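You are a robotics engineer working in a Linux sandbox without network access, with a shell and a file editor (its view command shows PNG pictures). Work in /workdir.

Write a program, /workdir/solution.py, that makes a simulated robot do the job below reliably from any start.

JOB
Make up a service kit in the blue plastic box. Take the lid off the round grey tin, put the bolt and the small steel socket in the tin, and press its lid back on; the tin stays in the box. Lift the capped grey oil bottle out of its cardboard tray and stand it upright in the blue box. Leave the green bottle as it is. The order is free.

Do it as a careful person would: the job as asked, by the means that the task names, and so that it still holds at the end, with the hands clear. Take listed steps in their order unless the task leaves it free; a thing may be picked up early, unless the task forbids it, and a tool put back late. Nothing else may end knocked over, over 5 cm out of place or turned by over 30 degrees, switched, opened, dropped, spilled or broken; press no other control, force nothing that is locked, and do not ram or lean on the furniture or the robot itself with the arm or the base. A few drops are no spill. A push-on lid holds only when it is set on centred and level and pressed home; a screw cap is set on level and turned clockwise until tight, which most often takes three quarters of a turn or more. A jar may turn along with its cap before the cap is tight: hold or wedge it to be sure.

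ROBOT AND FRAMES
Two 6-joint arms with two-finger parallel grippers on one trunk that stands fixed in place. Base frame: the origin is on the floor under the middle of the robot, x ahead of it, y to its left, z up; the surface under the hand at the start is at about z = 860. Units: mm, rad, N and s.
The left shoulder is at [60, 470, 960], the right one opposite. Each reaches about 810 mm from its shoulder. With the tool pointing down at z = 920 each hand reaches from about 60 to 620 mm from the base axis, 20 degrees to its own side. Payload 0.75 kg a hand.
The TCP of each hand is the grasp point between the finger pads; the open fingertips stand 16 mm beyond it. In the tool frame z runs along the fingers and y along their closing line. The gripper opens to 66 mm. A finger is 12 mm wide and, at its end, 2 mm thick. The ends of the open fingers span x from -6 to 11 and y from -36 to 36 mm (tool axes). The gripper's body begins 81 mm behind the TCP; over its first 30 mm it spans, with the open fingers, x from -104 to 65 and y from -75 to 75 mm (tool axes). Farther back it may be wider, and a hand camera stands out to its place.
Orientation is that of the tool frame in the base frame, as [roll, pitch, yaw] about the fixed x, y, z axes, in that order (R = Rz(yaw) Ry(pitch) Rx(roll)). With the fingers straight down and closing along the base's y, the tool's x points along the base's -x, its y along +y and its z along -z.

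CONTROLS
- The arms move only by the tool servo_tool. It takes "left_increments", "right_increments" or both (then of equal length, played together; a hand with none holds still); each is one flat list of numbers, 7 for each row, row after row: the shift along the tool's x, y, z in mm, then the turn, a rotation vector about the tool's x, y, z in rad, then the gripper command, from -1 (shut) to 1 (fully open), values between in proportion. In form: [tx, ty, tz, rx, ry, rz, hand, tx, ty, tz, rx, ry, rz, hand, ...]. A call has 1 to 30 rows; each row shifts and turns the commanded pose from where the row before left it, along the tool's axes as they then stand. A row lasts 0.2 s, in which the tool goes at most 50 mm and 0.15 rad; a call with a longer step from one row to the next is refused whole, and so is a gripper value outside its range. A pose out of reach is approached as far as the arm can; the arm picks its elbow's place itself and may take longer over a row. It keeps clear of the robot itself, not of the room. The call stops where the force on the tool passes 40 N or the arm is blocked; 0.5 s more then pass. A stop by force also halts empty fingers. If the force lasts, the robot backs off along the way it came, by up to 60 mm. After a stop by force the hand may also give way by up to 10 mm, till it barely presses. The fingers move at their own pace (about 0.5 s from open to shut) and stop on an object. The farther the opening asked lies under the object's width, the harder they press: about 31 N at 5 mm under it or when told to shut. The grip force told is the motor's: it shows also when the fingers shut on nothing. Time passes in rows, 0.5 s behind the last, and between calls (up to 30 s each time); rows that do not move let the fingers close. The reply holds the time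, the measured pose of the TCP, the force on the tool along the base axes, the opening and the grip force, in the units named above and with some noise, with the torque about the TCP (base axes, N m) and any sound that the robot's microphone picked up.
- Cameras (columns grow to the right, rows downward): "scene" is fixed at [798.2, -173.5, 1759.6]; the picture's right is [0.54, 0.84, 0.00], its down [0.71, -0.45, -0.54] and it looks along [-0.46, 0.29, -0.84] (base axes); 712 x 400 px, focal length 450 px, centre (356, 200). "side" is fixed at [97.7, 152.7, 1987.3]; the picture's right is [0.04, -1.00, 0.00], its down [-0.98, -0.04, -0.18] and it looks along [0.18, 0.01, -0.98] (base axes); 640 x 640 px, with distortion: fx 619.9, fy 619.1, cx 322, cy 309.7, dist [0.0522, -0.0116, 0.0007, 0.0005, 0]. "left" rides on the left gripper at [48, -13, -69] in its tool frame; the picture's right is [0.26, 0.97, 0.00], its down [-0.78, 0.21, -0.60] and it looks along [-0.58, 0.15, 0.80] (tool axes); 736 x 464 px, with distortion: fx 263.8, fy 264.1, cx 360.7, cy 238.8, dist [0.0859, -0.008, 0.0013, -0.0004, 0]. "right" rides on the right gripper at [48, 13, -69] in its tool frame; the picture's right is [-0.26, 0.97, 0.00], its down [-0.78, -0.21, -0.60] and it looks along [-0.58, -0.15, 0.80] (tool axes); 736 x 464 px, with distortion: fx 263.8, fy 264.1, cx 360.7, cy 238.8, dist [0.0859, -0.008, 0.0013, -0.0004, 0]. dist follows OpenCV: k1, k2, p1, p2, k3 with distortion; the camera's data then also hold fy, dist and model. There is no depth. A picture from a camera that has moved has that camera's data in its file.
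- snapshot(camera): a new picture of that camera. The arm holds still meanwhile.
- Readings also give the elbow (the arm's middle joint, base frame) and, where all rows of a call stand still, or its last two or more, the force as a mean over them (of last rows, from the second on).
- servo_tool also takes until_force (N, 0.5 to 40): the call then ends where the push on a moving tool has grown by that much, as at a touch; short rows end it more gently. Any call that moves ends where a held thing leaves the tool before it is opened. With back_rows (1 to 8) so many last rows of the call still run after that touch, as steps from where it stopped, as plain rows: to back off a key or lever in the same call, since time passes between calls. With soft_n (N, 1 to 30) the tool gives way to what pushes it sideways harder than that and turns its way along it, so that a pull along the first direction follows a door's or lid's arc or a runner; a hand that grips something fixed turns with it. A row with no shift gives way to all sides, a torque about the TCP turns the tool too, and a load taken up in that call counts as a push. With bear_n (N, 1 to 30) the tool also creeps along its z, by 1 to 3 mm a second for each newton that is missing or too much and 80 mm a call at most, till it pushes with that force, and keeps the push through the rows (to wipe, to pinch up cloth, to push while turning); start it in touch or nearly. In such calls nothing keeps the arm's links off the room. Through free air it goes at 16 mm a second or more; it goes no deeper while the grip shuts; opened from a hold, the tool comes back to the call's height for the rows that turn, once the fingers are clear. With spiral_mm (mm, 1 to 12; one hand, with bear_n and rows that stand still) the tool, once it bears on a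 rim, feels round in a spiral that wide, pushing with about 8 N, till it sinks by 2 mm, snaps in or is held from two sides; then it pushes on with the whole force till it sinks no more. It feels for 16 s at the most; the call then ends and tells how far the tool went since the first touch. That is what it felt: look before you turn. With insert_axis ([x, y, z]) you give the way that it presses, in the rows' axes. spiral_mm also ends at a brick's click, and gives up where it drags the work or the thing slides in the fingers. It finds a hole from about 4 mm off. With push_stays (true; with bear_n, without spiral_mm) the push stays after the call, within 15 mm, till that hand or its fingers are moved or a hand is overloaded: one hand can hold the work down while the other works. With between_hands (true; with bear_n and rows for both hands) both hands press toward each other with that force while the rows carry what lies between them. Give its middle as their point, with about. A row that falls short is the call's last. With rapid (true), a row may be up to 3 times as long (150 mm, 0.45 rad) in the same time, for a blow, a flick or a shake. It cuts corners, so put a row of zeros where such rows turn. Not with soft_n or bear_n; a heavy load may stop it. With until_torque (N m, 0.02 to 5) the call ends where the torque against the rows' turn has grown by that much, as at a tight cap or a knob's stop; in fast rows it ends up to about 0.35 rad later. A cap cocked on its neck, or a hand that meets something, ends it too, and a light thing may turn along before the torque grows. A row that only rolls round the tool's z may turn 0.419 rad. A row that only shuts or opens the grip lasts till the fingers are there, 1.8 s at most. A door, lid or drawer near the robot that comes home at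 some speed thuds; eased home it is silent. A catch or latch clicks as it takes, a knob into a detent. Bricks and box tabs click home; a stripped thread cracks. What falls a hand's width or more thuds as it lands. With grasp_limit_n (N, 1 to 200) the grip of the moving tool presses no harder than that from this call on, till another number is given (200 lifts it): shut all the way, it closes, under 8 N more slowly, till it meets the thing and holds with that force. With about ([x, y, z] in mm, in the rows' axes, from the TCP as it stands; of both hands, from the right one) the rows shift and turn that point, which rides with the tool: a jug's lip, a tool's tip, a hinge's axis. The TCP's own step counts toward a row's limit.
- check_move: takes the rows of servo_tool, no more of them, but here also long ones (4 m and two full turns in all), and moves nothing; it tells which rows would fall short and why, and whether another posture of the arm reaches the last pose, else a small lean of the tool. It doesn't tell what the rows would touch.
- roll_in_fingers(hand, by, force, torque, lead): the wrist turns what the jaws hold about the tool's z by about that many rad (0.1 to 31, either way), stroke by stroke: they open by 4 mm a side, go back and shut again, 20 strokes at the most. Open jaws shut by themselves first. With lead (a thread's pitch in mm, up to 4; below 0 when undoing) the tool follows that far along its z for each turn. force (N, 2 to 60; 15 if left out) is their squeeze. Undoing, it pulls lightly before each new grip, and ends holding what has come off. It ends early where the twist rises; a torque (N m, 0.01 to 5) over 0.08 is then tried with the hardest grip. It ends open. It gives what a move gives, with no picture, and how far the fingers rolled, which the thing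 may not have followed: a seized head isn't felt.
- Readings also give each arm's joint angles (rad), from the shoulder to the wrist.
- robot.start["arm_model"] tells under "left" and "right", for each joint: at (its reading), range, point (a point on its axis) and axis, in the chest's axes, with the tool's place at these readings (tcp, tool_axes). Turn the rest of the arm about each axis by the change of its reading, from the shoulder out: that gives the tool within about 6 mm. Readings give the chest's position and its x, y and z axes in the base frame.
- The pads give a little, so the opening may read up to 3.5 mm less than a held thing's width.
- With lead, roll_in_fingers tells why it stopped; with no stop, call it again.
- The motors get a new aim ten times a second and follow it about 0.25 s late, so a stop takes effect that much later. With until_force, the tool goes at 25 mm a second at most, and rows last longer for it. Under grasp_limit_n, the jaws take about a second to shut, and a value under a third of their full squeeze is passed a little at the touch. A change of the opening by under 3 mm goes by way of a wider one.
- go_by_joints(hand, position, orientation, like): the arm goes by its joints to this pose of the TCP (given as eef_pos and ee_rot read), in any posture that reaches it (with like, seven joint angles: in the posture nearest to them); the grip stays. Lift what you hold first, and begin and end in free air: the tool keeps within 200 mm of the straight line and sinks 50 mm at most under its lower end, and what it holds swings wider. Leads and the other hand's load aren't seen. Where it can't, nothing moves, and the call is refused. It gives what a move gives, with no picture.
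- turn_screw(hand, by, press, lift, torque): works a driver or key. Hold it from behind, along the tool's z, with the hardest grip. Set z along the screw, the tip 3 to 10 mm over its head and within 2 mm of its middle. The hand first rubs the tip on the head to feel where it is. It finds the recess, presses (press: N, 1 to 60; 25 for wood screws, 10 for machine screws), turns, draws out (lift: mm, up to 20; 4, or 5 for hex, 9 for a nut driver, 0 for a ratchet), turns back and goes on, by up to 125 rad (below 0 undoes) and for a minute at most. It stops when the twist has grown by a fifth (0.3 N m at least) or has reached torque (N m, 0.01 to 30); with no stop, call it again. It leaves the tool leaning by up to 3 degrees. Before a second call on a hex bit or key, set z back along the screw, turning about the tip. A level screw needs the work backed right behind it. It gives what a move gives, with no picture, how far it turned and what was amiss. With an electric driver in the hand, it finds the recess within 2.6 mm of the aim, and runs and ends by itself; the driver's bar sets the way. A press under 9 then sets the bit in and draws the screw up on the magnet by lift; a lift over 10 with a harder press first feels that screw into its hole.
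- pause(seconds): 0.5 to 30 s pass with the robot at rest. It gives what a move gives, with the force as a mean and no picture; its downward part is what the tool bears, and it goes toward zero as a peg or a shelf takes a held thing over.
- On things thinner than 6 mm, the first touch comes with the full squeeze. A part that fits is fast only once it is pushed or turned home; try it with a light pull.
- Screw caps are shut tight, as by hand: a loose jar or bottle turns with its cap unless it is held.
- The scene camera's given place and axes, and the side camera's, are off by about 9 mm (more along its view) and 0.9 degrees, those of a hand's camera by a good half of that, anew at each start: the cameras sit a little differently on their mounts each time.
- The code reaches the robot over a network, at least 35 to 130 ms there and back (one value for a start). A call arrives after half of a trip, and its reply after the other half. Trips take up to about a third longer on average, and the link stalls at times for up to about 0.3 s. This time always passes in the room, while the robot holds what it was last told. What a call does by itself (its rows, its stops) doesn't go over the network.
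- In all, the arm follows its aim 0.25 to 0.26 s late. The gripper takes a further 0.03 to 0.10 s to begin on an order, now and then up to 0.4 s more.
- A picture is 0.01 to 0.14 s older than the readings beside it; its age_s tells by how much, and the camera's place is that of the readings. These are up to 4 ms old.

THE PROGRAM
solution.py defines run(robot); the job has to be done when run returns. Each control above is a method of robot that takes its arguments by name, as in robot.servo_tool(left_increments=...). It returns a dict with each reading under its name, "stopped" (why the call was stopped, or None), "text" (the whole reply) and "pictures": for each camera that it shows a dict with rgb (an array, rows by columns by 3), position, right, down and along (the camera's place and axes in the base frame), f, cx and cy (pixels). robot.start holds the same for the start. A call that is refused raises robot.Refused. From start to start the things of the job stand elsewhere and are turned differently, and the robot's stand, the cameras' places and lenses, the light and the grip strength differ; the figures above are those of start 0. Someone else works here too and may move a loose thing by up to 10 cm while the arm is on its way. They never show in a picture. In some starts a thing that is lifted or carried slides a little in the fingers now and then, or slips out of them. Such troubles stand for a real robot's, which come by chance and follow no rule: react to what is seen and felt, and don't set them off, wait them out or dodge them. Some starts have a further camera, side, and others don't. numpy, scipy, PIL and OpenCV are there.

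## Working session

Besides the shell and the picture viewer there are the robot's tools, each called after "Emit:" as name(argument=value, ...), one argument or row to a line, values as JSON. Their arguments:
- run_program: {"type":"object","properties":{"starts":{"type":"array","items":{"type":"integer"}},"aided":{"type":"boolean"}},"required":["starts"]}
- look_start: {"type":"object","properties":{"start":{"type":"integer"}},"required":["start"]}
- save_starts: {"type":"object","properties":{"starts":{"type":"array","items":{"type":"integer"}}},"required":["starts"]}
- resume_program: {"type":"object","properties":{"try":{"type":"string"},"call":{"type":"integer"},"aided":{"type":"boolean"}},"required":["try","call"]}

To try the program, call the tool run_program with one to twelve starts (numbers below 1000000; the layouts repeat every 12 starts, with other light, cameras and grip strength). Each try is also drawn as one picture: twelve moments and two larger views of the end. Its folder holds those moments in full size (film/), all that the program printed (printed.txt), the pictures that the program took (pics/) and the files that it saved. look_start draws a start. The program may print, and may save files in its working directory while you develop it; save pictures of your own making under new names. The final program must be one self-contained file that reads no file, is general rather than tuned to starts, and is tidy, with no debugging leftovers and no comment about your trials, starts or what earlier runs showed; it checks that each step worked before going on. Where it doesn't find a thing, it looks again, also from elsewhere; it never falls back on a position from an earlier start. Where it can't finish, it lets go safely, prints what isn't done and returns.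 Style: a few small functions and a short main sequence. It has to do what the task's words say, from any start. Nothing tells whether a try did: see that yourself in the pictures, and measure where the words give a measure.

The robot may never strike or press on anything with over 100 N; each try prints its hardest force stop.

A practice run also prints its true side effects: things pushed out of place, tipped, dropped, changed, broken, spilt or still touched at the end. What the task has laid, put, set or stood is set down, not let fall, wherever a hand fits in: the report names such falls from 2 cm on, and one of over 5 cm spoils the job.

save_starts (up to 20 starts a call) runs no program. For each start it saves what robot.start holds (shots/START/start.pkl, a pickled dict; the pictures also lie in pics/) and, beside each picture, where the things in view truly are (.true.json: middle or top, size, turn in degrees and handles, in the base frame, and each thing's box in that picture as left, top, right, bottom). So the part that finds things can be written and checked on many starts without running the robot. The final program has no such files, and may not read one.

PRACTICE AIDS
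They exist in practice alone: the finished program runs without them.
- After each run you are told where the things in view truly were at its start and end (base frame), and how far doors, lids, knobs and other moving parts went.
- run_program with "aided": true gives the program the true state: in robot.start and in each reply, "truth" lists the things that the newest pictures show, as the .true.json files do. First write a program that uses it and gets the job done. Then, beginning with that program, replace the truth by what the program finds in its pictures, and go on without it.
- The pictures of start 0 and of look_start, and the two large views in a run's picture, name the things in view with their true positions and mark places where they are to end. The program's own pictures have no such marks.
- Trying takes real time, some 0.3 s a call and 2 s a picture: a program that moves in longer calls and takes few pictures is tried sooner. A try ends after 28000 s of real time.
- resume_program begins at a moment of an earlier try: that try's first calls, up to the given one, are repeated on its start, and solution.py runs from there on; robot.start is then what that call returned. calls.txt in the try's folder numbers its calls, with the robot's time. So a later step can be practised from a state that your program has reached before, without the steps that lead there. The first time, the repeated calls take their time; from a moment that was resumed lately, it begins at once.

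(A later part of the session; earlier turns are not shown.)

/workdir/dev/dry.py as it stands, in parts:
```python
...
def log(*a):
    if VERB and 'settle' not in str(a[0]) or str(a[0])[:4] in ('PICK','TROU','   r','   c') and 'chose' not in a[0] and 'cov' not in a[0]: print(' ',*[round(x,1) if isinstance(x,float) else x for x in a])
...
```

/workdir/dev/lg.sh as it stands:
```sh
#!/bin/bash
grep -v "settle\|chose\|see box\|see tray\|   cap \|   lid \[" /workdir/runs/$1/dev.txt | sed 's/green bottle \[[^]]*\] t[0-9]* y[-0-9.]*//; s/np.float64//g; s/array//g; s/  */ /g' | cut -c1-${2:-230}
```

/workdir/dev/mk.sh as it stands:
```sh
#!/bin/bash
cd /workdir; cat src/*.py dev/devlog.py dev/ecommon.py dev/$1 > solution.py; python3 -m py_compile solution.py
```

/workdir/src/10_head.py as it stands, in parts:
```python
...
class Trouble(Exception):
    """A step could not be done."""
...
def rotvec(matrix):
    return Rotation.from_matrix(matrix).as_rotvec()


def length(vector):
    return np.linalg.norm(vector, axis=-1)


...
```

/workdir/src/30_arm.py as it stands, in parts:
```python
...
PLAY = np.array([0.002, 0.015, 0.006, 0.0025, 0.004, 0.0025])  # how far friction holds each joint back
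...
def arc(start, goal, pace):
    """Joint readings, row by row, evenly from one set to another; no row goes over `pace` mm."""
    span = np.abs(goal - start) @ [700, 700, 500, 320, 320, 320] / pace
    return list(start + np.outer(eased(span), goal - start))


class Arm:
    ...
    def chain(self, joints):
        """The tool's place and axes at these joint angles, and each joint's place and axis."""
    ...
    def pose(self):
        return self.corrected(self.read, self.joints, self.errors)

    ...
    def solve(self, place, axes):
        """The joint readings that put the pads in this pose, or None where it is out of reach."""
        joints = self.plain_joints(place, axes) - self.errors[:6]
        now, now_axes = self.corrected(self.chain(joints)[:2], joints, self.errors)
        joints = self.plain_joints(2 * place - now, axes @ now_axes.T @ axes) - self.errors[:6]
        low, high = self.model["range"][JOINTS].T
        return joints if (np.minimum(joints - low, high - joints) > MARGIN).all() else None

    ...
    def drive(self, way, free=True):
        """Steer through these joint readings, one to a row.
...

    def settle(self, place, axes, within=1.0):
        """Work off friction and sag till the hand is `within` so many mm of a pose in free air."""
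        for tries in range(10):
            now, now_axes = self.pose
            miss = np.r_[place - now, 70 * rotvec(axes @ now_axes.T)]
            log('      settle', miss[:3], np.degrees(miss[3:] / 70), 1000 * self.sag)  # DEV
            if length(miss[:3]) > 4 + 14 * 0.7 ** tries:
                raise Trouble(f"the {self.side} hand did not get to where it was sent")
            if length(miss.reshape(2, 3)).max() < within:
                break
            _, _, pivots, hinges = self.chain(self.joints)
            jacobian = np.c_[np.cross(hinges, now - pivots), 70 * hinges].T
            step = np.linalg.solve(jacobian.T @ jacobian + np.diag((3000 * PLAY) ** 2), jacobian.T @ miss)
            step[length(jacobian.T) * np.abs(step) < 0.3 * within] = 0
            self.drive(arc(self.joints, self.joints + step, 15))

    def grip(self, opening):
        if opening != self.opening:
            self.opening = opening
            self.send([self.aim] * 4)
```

```bash
cd /workdir && grep -n -B22 -A6 TROUBLE runs/016_start19/dev.txt | cut -c1-220; echo ======; grep -n -B16 -A4 TROUBLE runs/016_start1/dev.txt | cut -c1-220
```

```text
71-   chose free way for the right hand 0.14
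72-      settle [ 2.3  2.5 -1.9] [-0.1  0.1 -0.2] [  2.2   3.8 -16.3   4.2  -5.9  -6.7]
73-      settle [ 1.  -0.6 -0.3] [-0.2  0.2 -0.1] [ -0.3   3.8 -16.3   4.2  -5.9  -6.7]
74-   confirm bolt [0.  0.5 0. ] 1.0 0.52 err [-0.7  1.3]
75-      settle [-0.9 -2.9 -1.2] [-0.7  0.4 -0.2] [ -0.3   4.2 -16.3   3.7  -2.   -2.8]
76-      settle [ 0.4 -1.2  0.9] [-0.1  0.  -0.2] [ -0.3   4.2 -15.1   3.7   1.5  -2.8]
77-      settle [0.7 1.6 2.1] [ 0.7 -0.2 -0.3] [ -0.3   1.7 -13.1   3.7   0.   -2.8]
78-      settle [-0.1  0.3  1.3] [ 0.4 -0.  -0.3] [ -0.3  -1.6 -13.1   3.7  -1.7  -2.8]
79-      settle [-0.1 -1.2 -1.4] [-0.3 -0.  -0.2] [  1.1  -0.1 -12.3   3.7  -1.7   1.1]
80-      settle [-0.4 -0.8 -0.9] [-0.2  0.1 -0.2] [ 1.1 -0.1 -9.5  2.3 -1.7  1.1]
81-   gripped 8.4 [0.5 0.7 0.8]
82-   lifted 8.4 [-0.4 -1.  21.1]
83-      TRUTH hand [283.2  52.2 899.7] bolt [285.2  56.2 889. ] t2 y102.0
84-   chose way into the tin 0.81
85-   chose free way for the right hand 0.71
86-   confirm tin [ 0.  -2.3  0. ] 0.0 0.49 err [ 0.3 -0.8]
87-      settle [-1.7 -3.2  0. ] [-0.3 -0.1 -0.1] [  0.6 -20.6  -0.7  -3.8  -2.2   9.8]
88-      settle [2.2 1.6 0.1] [ 0.2 -0.6  0.2] [  0.9 -20.6  -6.5  -8.3   2.1   8.8]
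89-      settle [-1.   1.1  0.8] [-0.1  0.4  0.6] [  0.9 -15.9 -16.7  -6.6   3.    1.8]
90-      settle [-0.9  1.1  0.7] [0.  0.4 0.3] [  0.9 -12.9 -23.1  -0.7  10.8  -4.2]
91-      settle [ 0.4  0.1 -7.1] [-0.3  0.1 -0. ] [  0.9 -10.4 -18.2  -0.7   0.6  -2.2]
92-      settle [-1.3 -1.2 -7.2] [-0.8  0.5 -0. ] [ 0.9 -5.1 -4.4 -0.7 -2.4 -2.2]
93:TROUBLE the right hand did not get to where it was sent
94-      TRUTH hand None bolt [454.2 -56.8 983. ] t8 y45.0
95-   chose way to set the bolt down 0.16
96-PUT bolt [283.5  58.5 860. ] [282.2  54.  879.5]
97-   chose free way for the right hand 0.5
98-      settle [-0.3  1.1  0. ] [ 0.1  0.  -0.1] [ 2.4  3.4 -4.4  1.9 -2.4  1.6]
99-      settle [0.5 0.7 3.3] [ 0.5 -0.2 -0.1] [ 2.4  3.4 -4.4  1.9 -4.2  1.6]
======
60-   confirm bolt [-5.  3.  0.] 1.0 0.25 err [1.1 0.1]
61-      settle [ 1.2 -1.2  1.5] [0.1 0.1 0.1] [ 0.7 -4.3  1.9  5.8 -7.4 -2.2]
62-      settle [ 1.  -2.2 -2.5] [-0.1 -0.2 -0. ] [-1.2 -7.3  3.7  5.8 -7.4 -2.2]
63-      settle [-1.6 -1.5 -1.5] [-0.1  0.2  0.3] [-1.2 -9.6 12.6  5.8 -7.4 -4.2]
64-      settle [-0.9 -0.   0.5] [0.3 0.1 0.1] [ -1.2 -11.2  13.4  10.3  -7.4  -9.3]
65-      settle [ 0.1 -0.6 -2.7] [-0.5  0.1 -0.1] [-1.2 -7.4 12.8 10.3 -7.4 -9.3]
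66-      settle [-0.1 -0.8 -2.8] [-0.5  0.1 -0.1] [-1.2 -3.1 12.8  6.6 -7.4 -8. ]
67-      settle [-0.2 -0.8 -2.7] [-0.6  0.1 -0. ] [-0.4  0.8 10.8  1.7 -7.4 -8. ]
68-      settle [ 0.2 -0.4 -2.6] [-0.3  0.1 -0.1] [-0.4  5.1 10.8 -1.6 -6.8 -6.5]
69-      settle [ 0.1 -0.6 -2.7] [-0.3  0.1 -0. ] [-0.4  8.1 10.8 -1.6 -6.8 -6.5]
70-      settle [ 0.  -0.7 -2.6] [-0.3  0.1 -0. ] [-0.4 12.1 10.8 -1.6 -6.8 -6.5]
71-      settle [-0.  -0.6 -2.6] [-0.2 -0.2 -0. ] [ 0.5 13.6 15.3 -3.6 -6.8 -6.5]
72-      settle [-0.2 -0.6 -2.5] [-0.3 -0.2  0.4] [ 1.6 17.1 16.6 -9.1 -8.4 -8.5]
73-      settle [-0.2 -0.6 -2.5] [-0.3 -0.2  0.4] [  2.7  20.1  16.6 -12.5  -8.4  -8.5]
74-      settle [-0.2 -0.6 -2.5] [-0.3 -0.2  0.4] [  3.7  24.2  16.6 -16.9  -8.4  -8.5]
75-   heard None stopped in row 1 (right hand): the force on the tool passed its limit at 40 N (the readings are from after the stop); the commanded pose is now the measured one 175.4
76:TROUBLE the right arm stopped in row 1 (right hand): the force on the tool passed its limit at 40 N (the readings are from after the stop); the commanded pose is now the measured one
77-      TRUTH hand None bolt [237.9 106.4 869. ] t0 y-40.0
78-   chose free way for the right hand 0.7
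79-   chose free way for the right hand 0.11
80-   chose free way for the right hand 0.16
```

View /workdir/runs/016_start7/film.png

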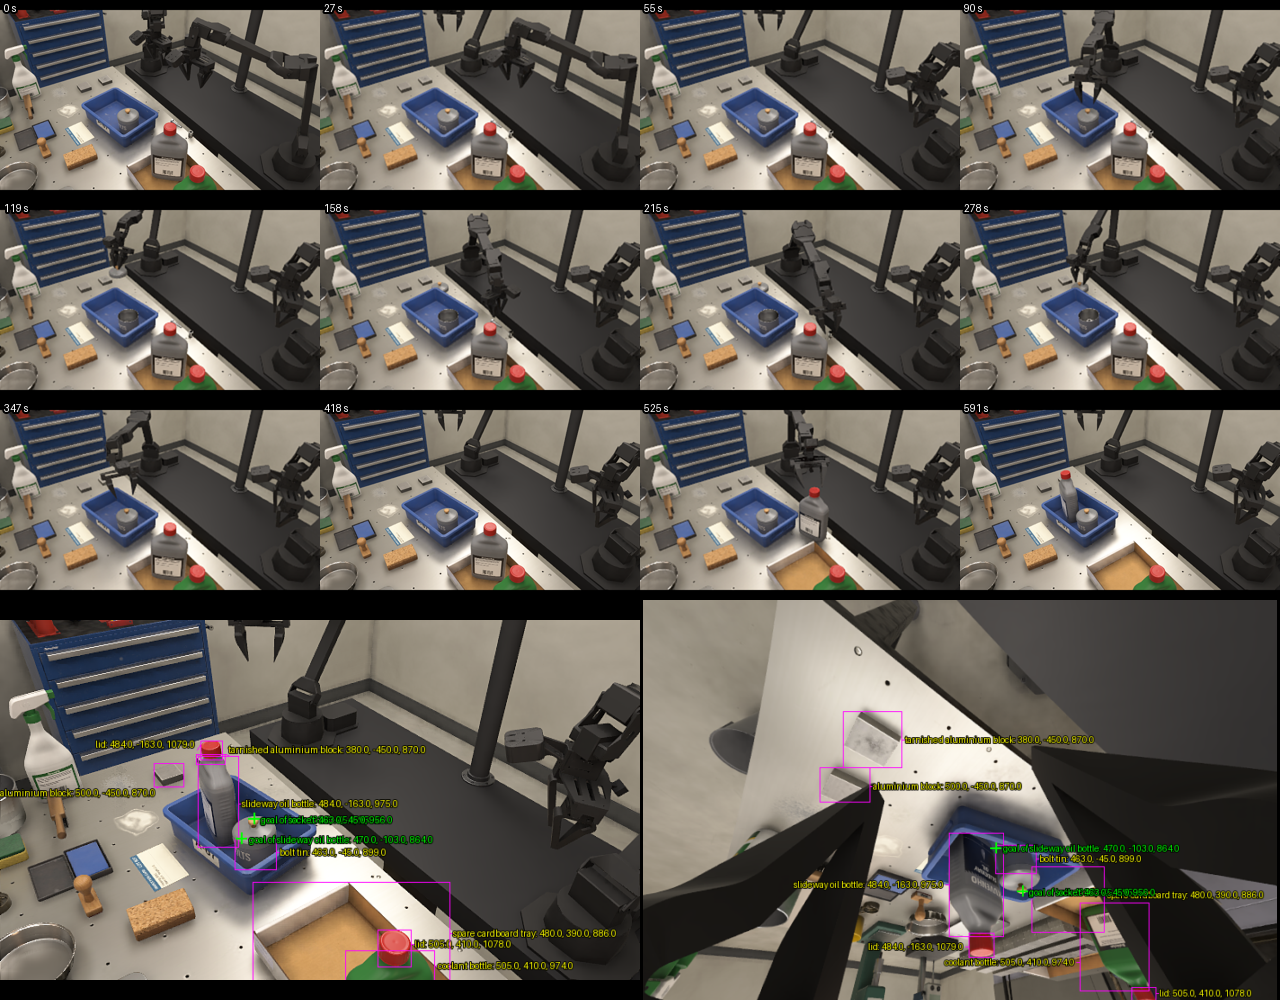

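```bash
cd /workdir && sed -n 50,60p runs/016_start1/dev.txt | cut -c1-200; bash dev/lg.sh 016_start1 170 | sed -n '24,50p'; cat > dev/settle_stats.py <<'E'
import re,glob,numpy as np,collections
seqs=[]
for f in sorted(glob.glob('/workdir/runs/01[3-9]*/dev.txt')+glob.glob('/workdir/runs/0[2-9]*/dev.txt')):
    cur=[]
    for l in open(f):
        if 'settle' in l:
            v=re.findall(r'\[([^\]]*)\]',l); cur.append(np.array([float(x) for x in v[0].split()]+[float(x) for x in v[1].split()]))
        else:
            if cur: seqs.append((f,np.array(cur),l.strip()[:40]))
            cur=[]
print(len(seqs),collections.Counter(len(s) for _,s,_ in seqs))
C=collections.Counter()
for f,s,l in seqs:
    mv=np.linalg.norm(np.diff(s[:,:3],axis=0),axis=1)<0.5
    run=best=0
    for m in mv:
        run=run+1 if m else 0; best=max(best,run)
    C[best]+=1
    n=np.linalg.norm(s[:,:3],axis=1)
    if best>=3 or len(s)>=9 or n[-1]>3: print(f[14:25],l,best,np.round(n,1).tolist(),np.round(s[-1],1))
print(C)
E
python3 dev/settle_stats.py
```

```text
   chose free way for the right hand 0.28
   confirm tin [0. 0. 0.] 0.0 0.69 err [-0.2  0.4]
   covered 0
   cost 1.64506896245169
PICK bolt right [137.7  30.7 -11.4]
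   chose place to look from 1.51
   chose free way for the right hand 0.53
   confirm bolt [ 5.  -2.5  0. ] -2.0 0.25 err [ 6.1 -2.9]
   chose free way for the right hand 0.8
      settle [ 0.7 -1.2 -2.7] [-0.5  0.3 -0.3] [ 0.7 -4.3  1.9  2.2 -7.4 -0.8]
   confirm bolt [-5.  3.  0.] 1.0 0.25 err [1.1 0.1]
 heard None stopped in row 1 (right hand): the force on the tool passed its limit at 40 N (the readings are from after the stop); the commanded pose is now the measured o
TROUBLE the right arm stopped in row 1 (right hand): the force on the tool passed its limit at 40 N (the readings are from after the stop); the commanded pose is now the 
 TRUTH hand None bolt [237.9 106.4 869. ] t0 y-40.0
 see tin 10 [ 450.1 -131.1 864. ] 0.0 0.6 h 70 err [-0.9 -0.6]
 see bolt 10 [239. 106.5 860. ] -38.0 0.46 h 7.5 err [1.1 0.1]
 see socket 10 [285.5 189. 860. ] 0.0 0.61 h 28 err [ 0.6 -0.4]
 confirm tin [0.6 0.6 0. ] 0.0 0.76 err [-0.3 0. ]
 covered 0
 cost 1.729955230640458
PICK bolt right [139.1 30.7 -11.4]
 confirm bolt [ 4.5 -2. 0. ] -4.0 0.22 err [ 5.6 -1.9]
 confirm bolt [-6. 4.5 0. ] 2.0 0.41 err [-0.4 2.6]
 gripped 8.6 [-2.3 -2.8 -0.1]
 lifted 8.6 [ 4.6 -8.8 10.1]
 TRUTH hand [242.7 97.3 888.8] bolt [243.9 97.4 879. ] t1 y-37.0
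 confirm tin [0.6 0. 0. ] 0.0 0.47 err [0.3 0. ]
 in tin 2.8647889756540748 [-0.8 1.6 6.1] 8.6
 TRUTH hand [ 450.4 -129. 920.5] bolt [ 447.9 -131.6 911. ] t25 y-140.0
 confirm tin [-0.6 0. 0. ] 0.0 0.68 err [-0.3 0. ]
 covered 920
 TRUTH hand [ 440.6 -137.5 1011.8] bolt [ 438.9 -123.6 874. ] t120 y-126.0
 confirm tin [0. 0. 0.] 0.0 0.71 err [-0.3 0. ]
 covered 916
 relay? [264. 0. 860.] 8.341651694019104 0.2945454297234997 0.0052484698150086
 cost 0.2945454297234997
PICK socket left [0.3 5.7 0. ]
 confirm socket [-0.5 0.5 0. ] 0.0 0.72 err [0.1 0.1]
279 Counter({1: 63, 2: 53, 3: 42, 4: 33, 5: 21, 6: 19, 10: 14, 7: 12, 11: 7, 8: 6, 9: 5, 14: 2, 12: 1, 13: 1})
013_start0/ heard pop None 108.4 0 [3.5, 3.5, 1.8, 3.1, 0.9, 2.7, 1.8, 2.3, 0.7] [ 0.5  0.4 -0.2  0.1 -0.4  0.2]
013_start0/ gripped 17.6 [-1.2  0.1 -0.3] 0 [4.8, 3.4, 2.9, 1.3, 5.9, 3.0, 2.9, 2.3, 1.9, 1.6, 1.1] [ 1.  -0.1  0.5  0.1  0.2 -0.3]
014_start1/ gripped 8.6 [ 0.  -0.3 -0.3] 1 [4.0, 2.7, 3.1, 2.0, 3.1, 2.6, 0.7, 1.8, 1.6, 1.6, 1.4] [-0.2 -0.2 -1.4 -0.3  0.3 -0. ]
014_start1/ gripped 17.9 [ 0.1 -0.3  0.3] 0 [0.2, 2.2, 3.0, 2.7, 2.1, 1.9, 2.2, 2.0, 2.2, 1.0] [ 0.3  0.8  0.5  0.3 -0.   0.2]
014_start1/ TRUTH hand [ 451.3 -130.7  983.3] lid [  0 [2.9, 3.5, 2.0, 2.4, 1.2, 2.1, 2.1, 2.5, 1.1, 1.0] [-0.2  1.   0.   0.3  0.  -0.1]
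014_start3/ heard pop None 108.0 1 [3.3, 2.5, 2.1, 2.1, 1.1, 2.4, 2.1, 3.1, 2.5, 2.8, 0.9] [ 0.9  0.  -0.1  0.1 -0.2 -0.1]
014_start3/ gripped 8.6 [-0.2  0.1  0.1] 1 [4.4, 1.6, 2.5, 2.0, 1.7, 1.7, 2.4, 1.4, 2.9, 0.8] [-0.2  0.  -0.8 -0.2 -0.1  0.1]
014_start5/ gripped 36.8 [-0.5 -1.2 -0.8] 0 [3.8, 3.0, 3.0, 2.5, 1.9, 1.0, 2.1, 2.5, 0.7] [-0.1  0.4  0.6  0.1 -0.3  0.4]
014_start7/ gripped 19.4 [1.2 0.8 0.3] 1 [1.9, 2.2, 1.8, 1.8, 1.6, 1.4, 2.3, 1.8, 2.4, 2.3, 1.2] [-0.8 -0.8 -0.5 -0.1  0.1  0.1]
014_start7/ gripped 35.0 [ 1.   0.9 -0.5] 1 [3.6, 2.9, 2.3, 1.8, 2.0, 2.2, 1.9, 0.6, 2.9, 0.8] [-0.2 -0.2  0.7 -0.2 -0.3  0.3]
015_start1/ gripped 16.0 [-0.5  1.1 -0.2] 2 [3.1, 2.6, 1.8, 1.9, 1.4, 1.6, 1.8, 1.8, 1.4] [ 1.1 -0.3  0.8 -0.1 -0.   0.3]
015_start1/ TRUTH hand [ 449.7 -128.3  986.5] lid [  3 [1.7, 1.7, 1.8, 3.0, 2.8, 2.7, 1.3, 1.2, 1.1, 1.2] [ 0.7 -0.2 -0.9 -0.  -0.  -0.2]
015_start10 gripped 18.5 [-1.4 -0.3 -1.6] 0 [1.9, 4.0, 2.6, 1.7, 2.4, 2.0, 3.6, 3.1, 1.0, 4.5, 2.3, 1.1] [ 0.8 -0.1  0.8 -0.  -0.1  0.1]
015_start10 TRUTH hand [ 497.5 -122.8  995. ] lid [  0 [2.8, 3.5, 2.5, 4.6, 1.1, 1.3, 2.3, 1.4, 1.3, 3.1] [ 0.2  1.2 -2.8  0.1  0.1 -0. ]
015_start19 gripped 18.4 [-0.5 -0.3  0.5] 0 [1.6, 2.1, 3.3, 2.5, 2.9, 3.1, 2.3, 2.7, 1.2, 6.7, 1.4] [ 0.1  0.2 -1.4 -0.1  0.1 -0.1]
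015_start23 gripped 8.3 [ 0.3 -0.9 -1.4] 0 [3.9, 3.3, 2.9, 1.9, 1.5, 2.2, 1.8, 1.1, 3.0, 1.2] [-0.3  0.5  1.  -0.   0.  -0. ]
015_start23 TRUTH hand [ 456.2 -132.9  985.9] lid [  2 [1.9, 4.1, 2.7, 1.6, 1.1, 1.1, 1.2, 2.0, 2.0, 1.7] [-0.2 -0.1 -1.7 -0.   0.3 -0. ]
015_start5/ gripped 8.5 [-3.5  0.7 -1.6] 1 [10.1, 1.8, 2.0, 2.0, 0.8, 2.2, 1.9, 1.7, 2.0, 1.4] [ 0.6  1.   0.7  0.4 -0.2  0.2]
016_start1/ confirm bolt [-5.  3.  0.] 1.0 0.25 err  0 [3.0] [ 0.7 -1.2 -2.7 -0.5  0.3 -0.3]
016_start1/ heard None stopped in row 1 (right hand) 6 [2.3, 3.5, 2.7, 1.0, 2.8, 2.9, 2.8, 2.6, 2.8, 2.7, 2.7, 2.6, 2.6, 2.6] [-0.2 -0.6 -2.5 -0.3 -0.2  0.4]
016_start1/ gripped 8.6 [-2.3 -2.8 -0.1] 9 [1.1, 3.3, 3.4, 3.3, 3.0, 3.1, 3.1, 3.1, 3.1, 2.9, 2.9] [ 0.4 -1.2 -2.6 -0.4 -0.2  0.3]
016_start1/ TRUTH hand [264.3   0.1 904.4] socket [2 0 [1.0, 1.2, 1.8, 2.3, 1.8, 2.3, 1.7, 1.1, 0.9] [-0.4 -0.   0.8  0.  -0.   0.1]
016_start19 gripped 19.4 [1.4 0.3 0.7] 1 [1.5, 2.3, 2.5, 3.5, 3.4, 3.4, 2.9, 3.5, 3.2, 1.4, 4.5, 1.6, 1.3] [-1.2 -0.  -0.6 -0.5  0.5  0.1]
016_start19 TROUBLE the right hand did not get to wh 1 [3.6, 2.7, 1.7, 1.6, 7.1, 7.4] [-1.3 -1.2 -7.2 -0.8  0.5 -0. ]
016_start19 TRUTH hand [282.3  53.9 894.1] bolt [285 1 [1.1, 3.4, 3.2, 2.7, 1.5, 3.1, 2.5, 1.4, 1.7, 0.4] [-0.1  0.1 -0.4 -0.   0.   0.2]
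016_start19 gripped 18.0 [-0.3  1.  -0.6] 1 [4.3, 1.9, 2.4, 2.4, 1.7, 4.0, 0.7, 13.0, 3.4, 3.2, 2.0, 2.0, 2.4, 1.3] [ 0.1 -1.2  0.4 -0.1  0.1  0. ]
016_start19 TRUTH hand [460.  -47.6 987.2] lid [462. 0 [3.1, 1.5, 1.4, 1.9, 3.2, 2.7, 2.0, 3.9, 2.2, 1.6] [ 0.8  0.7 -1.2 -0.2 -0.1  0.1]
016_start19 gripped 37.6 [ 1.  -1.3  0.9] 1 [2.8, 2.3, 1.8, 2.0, 1.9, 1.7, 1.6, 0.4, 1.6, 2.2, 1.4] [-1.2  0.3 -0.7  0.   0.2 -0.1]
016_start19 gripped 37.6 [ 0.2 -0.2  0.4] 1 [8.3, 1.6, 0.5, 2.1, 2.5, 2.1, 2.0, 2.8, 3.1, 0.5] [ 0.2 -0.5  0.1 -0.2 -0.2 -0.1]
016_start7/ in tin 14.323944878270593 [-0.5 -1.5  0. 1 [2.4, 2.6, 2.7, 2.8, 1.9, 1.6, 3.4, 2.1, 1.3] [ 0.4 -1.2  0.3 -0.   0.1  0. ]
016_start7/ TRUTH hand [454.3 -48.1 984.2] lid [457. 0 [4.5, 6.0, 6.1, 2.4, 2.2, 2.0, 1.8, 2.1, 2.2, 1.9] [-0.9  0.3 -1.6 -0.2  0.3 -0. ]
016_start7/ TRUTH hand [ 336.2   90.1 1080.5] oil bo 1 [1.7, 2.3, 1.5, 1.4, 1.1, 1.2, 2.0, 2.3, 1.1, 2.1] [-1.8 -1.1 -0.4 -0.   0.  -0.4]
Counter({0: 237, 1: 36, 2: 3, 3: 1, 6: 1, 9: 1})
```

```bash
cd /workdir && python3 - <<'E'
p='src/30_arm.py'; s=open(p).read()
a=s.index('    def settle(self'); b=s.index('    def grip(self')
s=s[:a]+'''    def settle(self, place, axes, within=1.0):
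        """Work off friction and sag till the hand is `within` so many mm of a pose, or something holds it back."""
        trail = []
        for _ in range(12):
            now, now_axes = self.pose
            miss = np.r_[place - now, 70 * rotvec(axes @ now_axes.T)]
            log('      settle', miss[:3], np.degrees(miss[3:] / 70), 1000 * self.sag)  # DEV
            trail.append(now)
            held_back = len(trail) > 2 and length(trail[-3:] - now).max() < 0.2 * length(miss[:3])
            if held_back or length(miss[:3]) > 18 or length(miss.reshape(2, 3)).max() < within:
                break
            _, _, pivots, hinges = self.chain(self.joints)
            jacobian = np.c_[np.cross(hinges, now - pivots), 70 * hinges].T
            step = np.linalg.solve(jacobian.T @ jacobian + np.diag((3000 * PLAY) ** 2), jacobian.T @ miss)
            step[length(jacobian.T) * np.abs(step) < 0.3 * within] = 0
            self.drive(arc(self.joints, self.joints + step, 15))
        if length(place - self.pose[0]) > 5:
            raise Trouble(f"the {self.side} hand did not get to where it was sent")

'''+s[b:]
open(p,'w').write(s)
E
bash dev/mk.sh none.py && timeout 500 python3 dev/dry.py 12 2>&1 | tail -3
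```

```text
  PICK oil bottle left [-32.1  57.3   0. ]
The kit is made up.
   122 calls 1698 rows 18s
```

Emit:
run_program(
  starts=[24,30,32,33,29,35],
  aided=true,
)

```text
start 24: the program ran to its end; ended at 786 s after 312 calls; force stops 0; side effects: none; picture: runs/017_start24/film.png
truly, at the start (base frame, mm): bolt tin middle [450.0, -130.0, 899.0], turned -90.0 degrees; bolt middle [275.0, -54.0, 869.0], turned -31.0 degrees; socket middle [259.0, 136.0, 874.0], turned -120.0 degrees; slideway oil bottle middle [443.0, 230.0, 974.0], turned -92.0 degrees; box top [450.0, -70.0, 864.0], turned -90.0 degrees; coolant bottle middle [464.0, 490.0, 974.0], turned -131.0 degrees; lid middle [443.0, 230.0, 1078.0], turned -92.0 degrees; lid middle [450.0, -130.0, 942.0], turned -90.0 degrees; parts box middle [450.0, -70.0, 897.0], turned -90.0 degrees; spare cardboard tray middle [430.0, 340.0, 886.0], turned 0.0 degrees; inspection card middle [595.0, -190.0, 860.0], turned -86.0 degrees; sanding block middle [640.0, -50.0, 875.0], turned -5.0 degrees
truly, at the end (base frame, mm): bolt tin middle [454.0, -125.0, 899.0], turned -89.0 degrees; slideway oil bottle middle [453.0, -9.0, 975.0], turned -109.0 degrees; box top [450.0, -70.0, 864.0], turned -90.0 degrees; coolant bottle middle [464.0, 490.0, 974.0], turned -131.0 degrees; lid middle [464.0, 490.0, 1078.0], turned -131.0 degrees; tarnished aluminium block middle [330.0, -500.0, 870.0], turned -90.0 degrees; spare cardboard tray middle [430.0, 340.0, 886.0], turned 0.0 degrees; aluminium block middle [450.0, -500.0, 870.0], turned -90.0 degrees; lid middle [454.0, -125.0, 942.0], turned -89.0 degrees; aluminium block middle [597.0, 435.0, 908.0], turned -90.0 degrees
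truly, parts that move: degreaser bottle trigger turns from 0 (shut) to 20 (open) degrees: -0 at the start, -0 to -0 on the way, -0 at the end; bench scale tare button slides from 0 (shut) to 2 (open) mm: -0 at the start, -0 to -0 on the way, -0 at the end
Trouble: the bolt slipped out of the fingers.
Trouble: the socket slipped out of the fingers.
The kit is made up.

start 30: the program ran to its end; ended at 496 s after 210 calls; force stops 0; side effects: none; picture: runs/017_start30/film.png
truly, at the start (base frame, mm): bolt tin middle [445.0, -151.0, 899.0], turned -87.0 degrees; bolt middle [263.0, -27.0, 869.0], turned -120.0 degrees; socket middle [284.0, 44.0, 874.0], turned -17.0 degrees; slideway oil bottle middle [456.0, 252.0, 974.0], turned -20.0 degrees; box top [442.0, -91.0, 864.0], turned -87.0 degrees; coolant bottle middle [466.0, 479.0, 974.0], turned -106.0 degrees; lid middle [445.0, -151.0, 942.0], turned -87.0 degrees; lid middle [456.0, 252.0, 1078.0], turned -20.0 degrees; parts box middle [442.0, -91.0, 897.0], turned -87.0 degrees; spare cardboard tray middle [430.0, 340.0, 886.0], turned 0.0 degrees; inspection card middle [595.0, -190.0, 860.0], turned -86.0 degrees; tarnished aluminium block middle [330.0, -500.0, 870.0], turned -90.0 degrees; lid middle [466.0, 479.0, 1078.0], turned -106.0 degrees; sanding block middle [640.0, -50.0, 875.0], turned -5.0 degrees; aluminium block middle [450.0, -500.0, 870.0], turned -90.0 degrees
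truly, at the end (base frame, mm): bolt tin middle [449.0, -152.0, 899.0], turned -88.0 degrees; slideway oil bottle middle [446.0, -27.0, 975.0], turned -47.0 degrees; box top [442.0, -91.0, 864.0], turned -87.0 degrees; coolant bottle middle [466.0, 479.0, 974.0], turned -106.0 degrees; lid middle [466.0, 479.0, 1078.0], turned -106.0 degrees; tarnished aluminium block middle [330.0, -500.0, 870.0], turned -90.0 degrees; spare cardboard tray middle [430.0, 340.0, 886.0], turned 0.0 degrees; aluminium block middle [450.0, -500.0, 870.0], turned -90.0 degrees; lid middle [449.0, -152.0, 942.0], turned -88.0 degrees
truly, parts that move: degreaser bottle trigger turns from 0 (shut) to 20 (open) degrees: -0 at the start, -0 to -0 on the way, -0 at the end; bench scale tare button slides from 0 (shut) to 2 (open) mm: -0 at the start, -0 to -0 on the way, -0 at the end
The kit is made up.

start 32: the program ran to its end; ended at 649 s after 259 calls; force stops 0; side effects: none; picture: runs/017_start32/film.png
truly, at the start (base frame, mm): bolt tin middle [450.0, -130.0, 899.0], turned -90.0 degrees; bolt middle [300.0, -129.0, 869.0], turned 101.0 degrees; socket middle [265.0, 152.0, 874.0], turned -155.0 degrees; slideway oil bottle middle [401.0, 284.0, 974.0], turned 122.0 degrees; box top [450.0, -70.0, 864.0], turned -90.0 degrees; coolant bottle middle [436.0, 449.0, 974.0], turned -96.0 degrees; lid middle [401.0, 284.0, 1078.0], turned 122.0 degrees; lid middle [450.0, -130.0, 942.0], turned -90.0 degrees; parts box middle [450.0, -70.0, 897.0], turned -90.0 degrees; spare cardboard tray middle [430.0, 340.0, 886.0], turned 0.0 degrees; lid middle [436.0, 449.0, 1078.0], turned -96.0 degrees; inspection card middle [595.0, -190.0, 860.0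], turned -86.0 degrees
truly, at the end (base frame, mm): bolt tin middle [453.0, -129.0, 899.0], turned -90.0 degrees; slideway oil bottle middle [454.0, -12.0, 975.0], turned 100.0 degrees; box top [450.0, -70.0, 864.0], turned -90.0 degrees; coolant bottle middle [436.0, 449.0, 974.0], turned -96.0 degrees; lid middle [436.0, 449.0, 1078.0], turned -96.0 degrees; tarnished aluminium block middle [330.0, -500.0, 870.0], turned -90.0 degrees; spare cardboard tray middle [430.0, 340.0, 886.0], turned 0.0 degrees; aluminium block middle [450.0, -500.0, 870.0], turned -90.0 degrees; lid middle [453.0, -129.0, 942.0], turned -91.0 degrees
truly, parts that move: degreaser bottle trigger turns from 0 (shut) to 20 (open) degrees: -0 at the start, -0 to -0 on the way, -0 at the end; bench scale tare button slides from 0 (shut) to 2 (open) mm: -0 at the start, -0 to -0 on the way, -0 at the end
Trouble: the bolt is not where it should be.
The kit is made up.

start 33: the program ran to its end; ended at 500 s after 202 calls; force stops 0; side effects: none; picture: runs/017_start33/film.png
truly, at the start (base frame, mm): bolt tin middle [450.0, -130.0, 899.0], turned -90.0 degrees; bolt middle [241.0, -3.0, 869.0], turned -121.0 degrees; socket middle [280.0, -68.0, 874.0], turned 166.0 degrees; slideway oil bottle middle [444.0, 250.0, 974.0], turned -143.0 degrees; box top [450.0, -70.0, 864.0], turned -90.0 degrees; coolant bottle middle [421.0, 365.0, 974.0], turned 178.0 degrees; lid middle [444.0, 250.0, 1078.0], turned -143.0 degrees; lid middle [450.0, -130.0, 942.0], turned -90.0 degrees; parts box middle [450.0, -70.0, 897.0], turned -90.0 degrees; lid middle [421.0, 365.0, 1078.0], turned 178.0 degrees; spare cardboard tray middle [430.0, 340.0, 886.0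], turned 0.0 degrees; inspection card middle [595.0, -190.0, 860.0], turned -86.0 degrees
truly, at the end (base frame, mm): bolt tin middle [453.0, -128.0, 899.0], turned -90.0 degrees; slideway oil bottle middle [451.0, -6.0, 975.0], turned 178.0 degrees; box top [450.0, -70.0, 864.0], turned -90.0 degrees; coolant bottle middle [421.0, 365.0, 974.0], turned 178.0 degrees; lid middle [421.0, 365.0, 1078.0], turned 178.0 degrees; tarnished aluminium block middle [330.0, -500.0, 870.0], turned -90.0 degrees; spare cardboard tray middle [430.0, 340.0, 886.0], turned 0.0 degrees; aluminium block middle [450.0, -500.0, 870.0], turned -90.0 degrees; lid middle [453.0, -128.0, 942.0], turned -90.0 degrees; aluminium block middle [597.0, 435.0, 908.0], turned -90.0 degrees
truly, parts that move: degreaser bottle trigger turns from 0 (shut) to 20 (open) degrees: -0 at the start, -0 to -0 on the way, -0 at the end; bench scale tare button slides from 0 (shut) to 2 (open) mm: -0 at the start, -0 to -0 on the way, -0 at the end
The kit is made up.

start 29: the program ran to its end; ended at 632 s after 252 calls; force stops 0; side effects: none; picture: runs/017_start29/film.png
truly, at the start (base frame, mm): bolt tin middle [446.0, -178.0, 899.0], turned -88.0 degrees; bolt middle [237.0, 56.0, 869.0], turned -38.0 degrees; socket middle [406.0, 128.0, 874.0], turned 146.0 degrees; slideway oil bottle middle [400.0, 240.0, 974.0], turned -42.0 degrees; box top [444.0, -118.0, 864.0], turned -88.0 degrees; coolant bottle middle [392.0, 549.0, 974.0], turned -113.0 degrees; lid middle [400.0, 240.0, 1078.0], turned -42.0 degrees; lid middle [446.0, -178.0, 942.0], turned -88.0 degrees; parts box middle [444.0, -118.0, 897.0], turned -88.0 degrees; tarnished aluminium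 block middle [330.0, -450.0, 870.0], turned -90.0 degrees; spare cardboard tray middle [430.0, 390.0, 886.0], turned 0.0 degrees; inspection card middle [595.0, -140.0, 860.0], turned -86.0 degrees; aluminium block middle [450.0, -450.0, 870.0], turned -90.0 degrees
truly, at the end (base frame, mm): bolt tin middle [448.0, -179.0, 899.0], turned -87.0 degrees; slideway oil bottle middle [433.0, -61.0, 975.0], turned -63.0 degrees; box top [444.0, -118.0, 864.0], turned -88.0 degrees; coolant bottle middle [392.0, 549.0, 974.0], turned -113.0 degrees; lid middle [392.0, 549.0, 1078.0], turned -113.0 degrees; tarnished aluminium block middle [330.0, -450.0, 870.0], turned -90.0 degrees; spare cardboard tray middle [430.0, 390.0, 886.0], turned 0.0 degrees; aluminium block middle [450.0, -450.0, 870.0], turned -90.0 degrees; lid middle [448.0, -179.0, 942.0], turned -89.0 degrees; lid middle [433.0, -61.0, 1079.0], turned -63.0 degrees; aluminium block middle [597.0, 385.0, 908.0], turned -90.0 degrees; aluminium block middle [597.0, 486.0, 908.0], turned -90.0 degrees
truly, parts that move: degreaser bottle trigger turns from 0 (shut) to 20 (open) degrees: -0 at the start, -0 to -0 on the way, -0 at the end; bench scale tare button slides from 0 (shut) to 2 (open) mm: -0 at the start, -0 to -0 on the way, -0 at the end
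The kit is made up.

start 35: the program ran to its end; ended at 632 s after 242 calls; force stops 0; side effects: none; picture: runs/017_start35/film.png
truly, at the start (base frame, mm): bolt tin middle [450.0, -130.0, 899.0], turned -90.0 degrees; bolt middle [307.0, -130.0, 869.0], turned 104.0 degrees; socket middle [275.0, 25.0, 874.0], turned -179.0 degrees; slideway oil bottle middle [477.0, 179.0, 974.0], turned 102.0 degrees; box top [450.0, -70.0, 864.0], turned -90.0 degrees; coolant bottle middle [457.0, 364.0, 974.0], turned 169.0 degrees; lid middle [477.0, 179.0, 1078.0], turned 101.0 degrees; lid middle [450.0, -130.0, 942.0], turned -90.0 degrees; parts box middle [450.0, -70.0, 897.0], turned -90.0 degrees; lid middle [457.0, 364.0, 1078.0], turned 169.0 degrees; spare cardboard tray middle [430.0, 340.0, 886.0], turned 0.0 degrees; tarnished aluminium block middle [330.0, -500.0, 870.0], turned -90.0 degrees; inspection card middle [595.0, -190.0, 860.0], turned -86.0 degrees; aluminium block middle [450.0, -500.0, 870.0], turned -90.0 degrees
truly, at the end (base frame, mm): bolt tin middle [453.0, -125.0, 899.0], turned -91.0 degrees; slideway oil bottle middle [457.0, -7.0, 975.0], turned 84.0 degrees; box top [450.0, -70.0, 864.0], turned -90.0 degrees; coolant bottle middle [457.0, 364.0, 974.0], turned 169.0 degrees; lid middle [457.0, 364.0, 1078.0], turned 169.0 degrees; tarnished aluminium block middle [330.0, -500.0, 870.0], turned -90.0 degrees; spare cardboard tray middle [430.0, 340.0, 886.0], turned 0.0 degrees; aluminium block middle [450.0, -500.0, 870.0], turned -90.0 degrees; lid middle [453.0, -125.0, 942.0], turned -90.0 degrees
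truly, parts that move: degreaser bottle trigger turns from 0 (shut) to 20 (open) degrees: -0 at the start, -0 to -0 on the way, -0 at the end; bench scale tare button slides from 0 (shut) to 2 (open) mm: -0 at the start, -0 to -0 on the way, -0 at the end
Trouble: the socket is not where it should be.
The kit is made up.
```

```bash
cd /workdir; for s in 24 30 32 33 29 35; do echo "== $s"; bash dev/lg.sh 017_start$s 190 | grep -A1 "TROUBLE\|seated\| down \|covered.*XX" | grep -v "^--\|relay\|cost" | cut -c1-190 | grep -v "^ TRUTH hand \[[^]]*\] *$" | head -24; done
```

```text
== 24
 down [-0.1 1.2 -1.4] [ 0.3 -0.1 -0.1] [ 4.8 0.6 16.9] 19.5
 TRUTH hand [ 401.5 -323. 904.7] lid [ 400.1 -323.3 882. ] t0 y-108.0
TROUBLE the bolt slipped out of the fingers
 TRUTH hand None bolt [276.1 -64.3 869. ] t0 y-35.0
TROUBLE the socket slipped out of the fingers
 TRUTH hand None socket [251.1 130.7 874. ] t0 y-111.0
 down [ 2.2 2.1 -1.6] [ 1.1 -1.5 0.1] [10.2 8.1 20.3] 19.5
 TRUTH hand [ 447.5 -129.5 964.2] tin [ 447.1 -129.3 899. ] t0 y-89.0 lid [ 448.1 -129.3 942. ] t1 y-89.0 bolt [ 446.1 -133.3 877. ] t0 y-139.0 socket [ 430.1 -106.3 877. ] t85 y116.0
 seated [2.3 2.7 0.2] 0.85 snap
 down [-0.5 -0.8 1.5] [-1.2 -1.2 -0.1] [ 10.3 -11.2 6.4] 37.4
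 TRUTH hand [ 445. -11.7 1080.3] oil bottle [446.1 -12.3 976. ] t1 y-108.0
== 30
 down [ 1.1 -0.2 -1.2] [-0.1 -0.3 0. ] [ 3.6 -0.5 14.4] 19.4
 TRUTH hand [ 402.8 -360.3 905.8] lid [ 402.6 -360.4 882. ] t0 y-109.0
 down [ 1.2 1.1 -1.5] [ 1.2 -1.3 -0.2] [ 8.8 6.1 21.5] 19.4
 TRUTH hand [ 450.2 -153.5 965. ] tin [ 449.6 -153.4 899. ] t0 y-88.0 lid [ 450.6 -153.4 942. ] t1 y-88.0 bolt [ 446.6 -156.4 877. ] t0 y-144.0 socket [ 434.6 -135.4 876. ] t90 y37.0
 seated [1.3 1.4 0.5] 0.7125 snap
 down [ 0.4 -1.1 2.6] [-1.3 -1.3 -0.2] [ 9.7 -12.7 8.1] 37.7
 TRUTH hand [ 441.6 -35.7 1082.8] oil bottle [443.6 -31.4 976. ] t3 y-47.0
== 32
 down [ 0.1 0.5 -2.5] [ 0.1 0. -0.5] [-0.5 -2. 12.4] 18.5
 TRUTH hand [ 396. -371.5 902.9] lid [ 394.4 -370.9 882. ] t0 y-115.0
TROUBLE the bolt is not where it should be
 TRUTH hand None bolt [312.4 -38.9 869. ] t0 y102.0
 down [2.6 1.9 0. ] [ 1.4 -1.7 -0. ] [10.7 8.8 23.2] 19.4
 TRUTH hand [ 453.8 -133.6 965.9] tin [ 454.4 -132.9 899. ] t0 y-90.0 lid [ 454.4 -132.9 942. ] t0 y-91.0 bolt [ 453.4 -131.9 877. ] t0 y27.0 socket [ 459.4 -110.9 876. ] t90 y108.0
 seated [2.7 2.1 0.4] 0.8875 snap
 down [0.5 0. 0.4] [-1.3 -1. -0. ] [ 11.4 -11.5 7.2] 37.4
 TRUTH hand [ 454.3 -14.4 1079.5] oil bottle [455.4 -14.9 976. ] t1 y100.0
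== 33
 down [ 0.5 0.3 -1.9] [-0. -0.3 0.2] [-1.5 -2.7 18.9] 19.5
 TRUTH hand [ 366.9 -365.6 904.7] lid [ 365. -366.9 882. ] t0 y-112.0
 down [ 0.9 1.9 -2.4] [ 1.5 -1.3 -0.2] [ 9.5 7.9 21.6] 18.7
 TRUTH hand [ 449.1 -126.9 963.2] tin [ 451. -126.9 899. ] t0 y-90.0 lid [ 451. -126.9 942. ] t1 y-90.0 bolt [ 449. -131.9 877. ] t0 y-140.0 socket [ 433. -114.9 876. ] t90 y-128.0
 seated [0.8 1. 0.3] 0.9125 snap
 down [ 0.8 -0.5 -0.4] [-1.2 -0.9 -0.1] [ 10.1 -13.3 8. ] 37.4
 TRUTH hand [ 448.6 -9.2 1078.7] oil bottle [448. -5.9 976. ] t1 y178.0
== 29
 down [ 0.4 -0.1 -1.9] [ 0.1 -0.1 0.2] [ 3.7 2. 21.2] 19.4
 TRUTH hand [ 300.9 -317.8 905. ] lid [ 299.9 -317.8 882. ] t0 y-94.0
 down [ 0.4 -0.7 -0.7] [-0.2 -0.2 -0.2] [ 0. -3.4 9.8] 16.1
 TRUTH hand [255.2 -7. 888.2] socket [259.9 -6.8 875. ] t7 y83.0
 down [ 2.4 1.7 -0.3] [ 1.3 -1.8 -0. ] [ 7.1 6.3 23.7] 19.4
 TRUTH hand [ 442.8 -174.3 965.2] tin [ 441.9 -174.8 899. ] t0 y-87.0 lid [ 442.9 -174.8 942. ] t1 y-89.0 bolt [ 437.9 -169.8 875. ] t60 y-135.0 socket [ 457.9 -192.8 876. ] t90 y46.0
 seated [2.6 1.6 0.1] 0.85 snap
 down [-0.8 -1.4 1.6] [-1.5 -1. -0.1] [ 8.5 -13.7 7.2] 36.3
 TRUTH hand [ 435.4 -56.8 1079.9] oil bottle [430.9 -54.8 976. ] t2 y-62.0
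== 35
 down [ 1.6 1.6 -0.7] [ 0.3 -0.6 0. ] [ 3.5 0.4 19.8] 19.5
 TRUTH hand [ 396.6 -370.7 904.9] lid [ 395.5 -370.3 882. ] t0 y-115.0
TROUBLE the socket is not where it should be
 TRUTH hand None socket [339.5 29.7 874. ] t0 y175.0
 down [2.1 1.8 0.3] [ 1.7 -1.7 0.1] [ 8.9 7.2 25. ] 19.5
 TRUTH hand [ 452.2 -127.4 966.9] tin [ 454.5 -126.3 899. ] t0 y-91.0 lid [ 454.5 -126.3 942. ] t0 y-90.0 bolt [ 456.5 -121.3 877. ] t0 y32.0 socket [ 472.5 -142.3 876. ] t90 y-24.0
 seated [4.3 3.5 0.3] 0.925 snap
 down [ 1.9 -0.7 0.4] [-1.4 -0.9 0.2] [ 11. -12.7 7.1] 37.6
 TRUTH hand [ 454.8 -8.9 1078.6] oil bottle [456.5 -8.3 976. ] t2 y84.0
```

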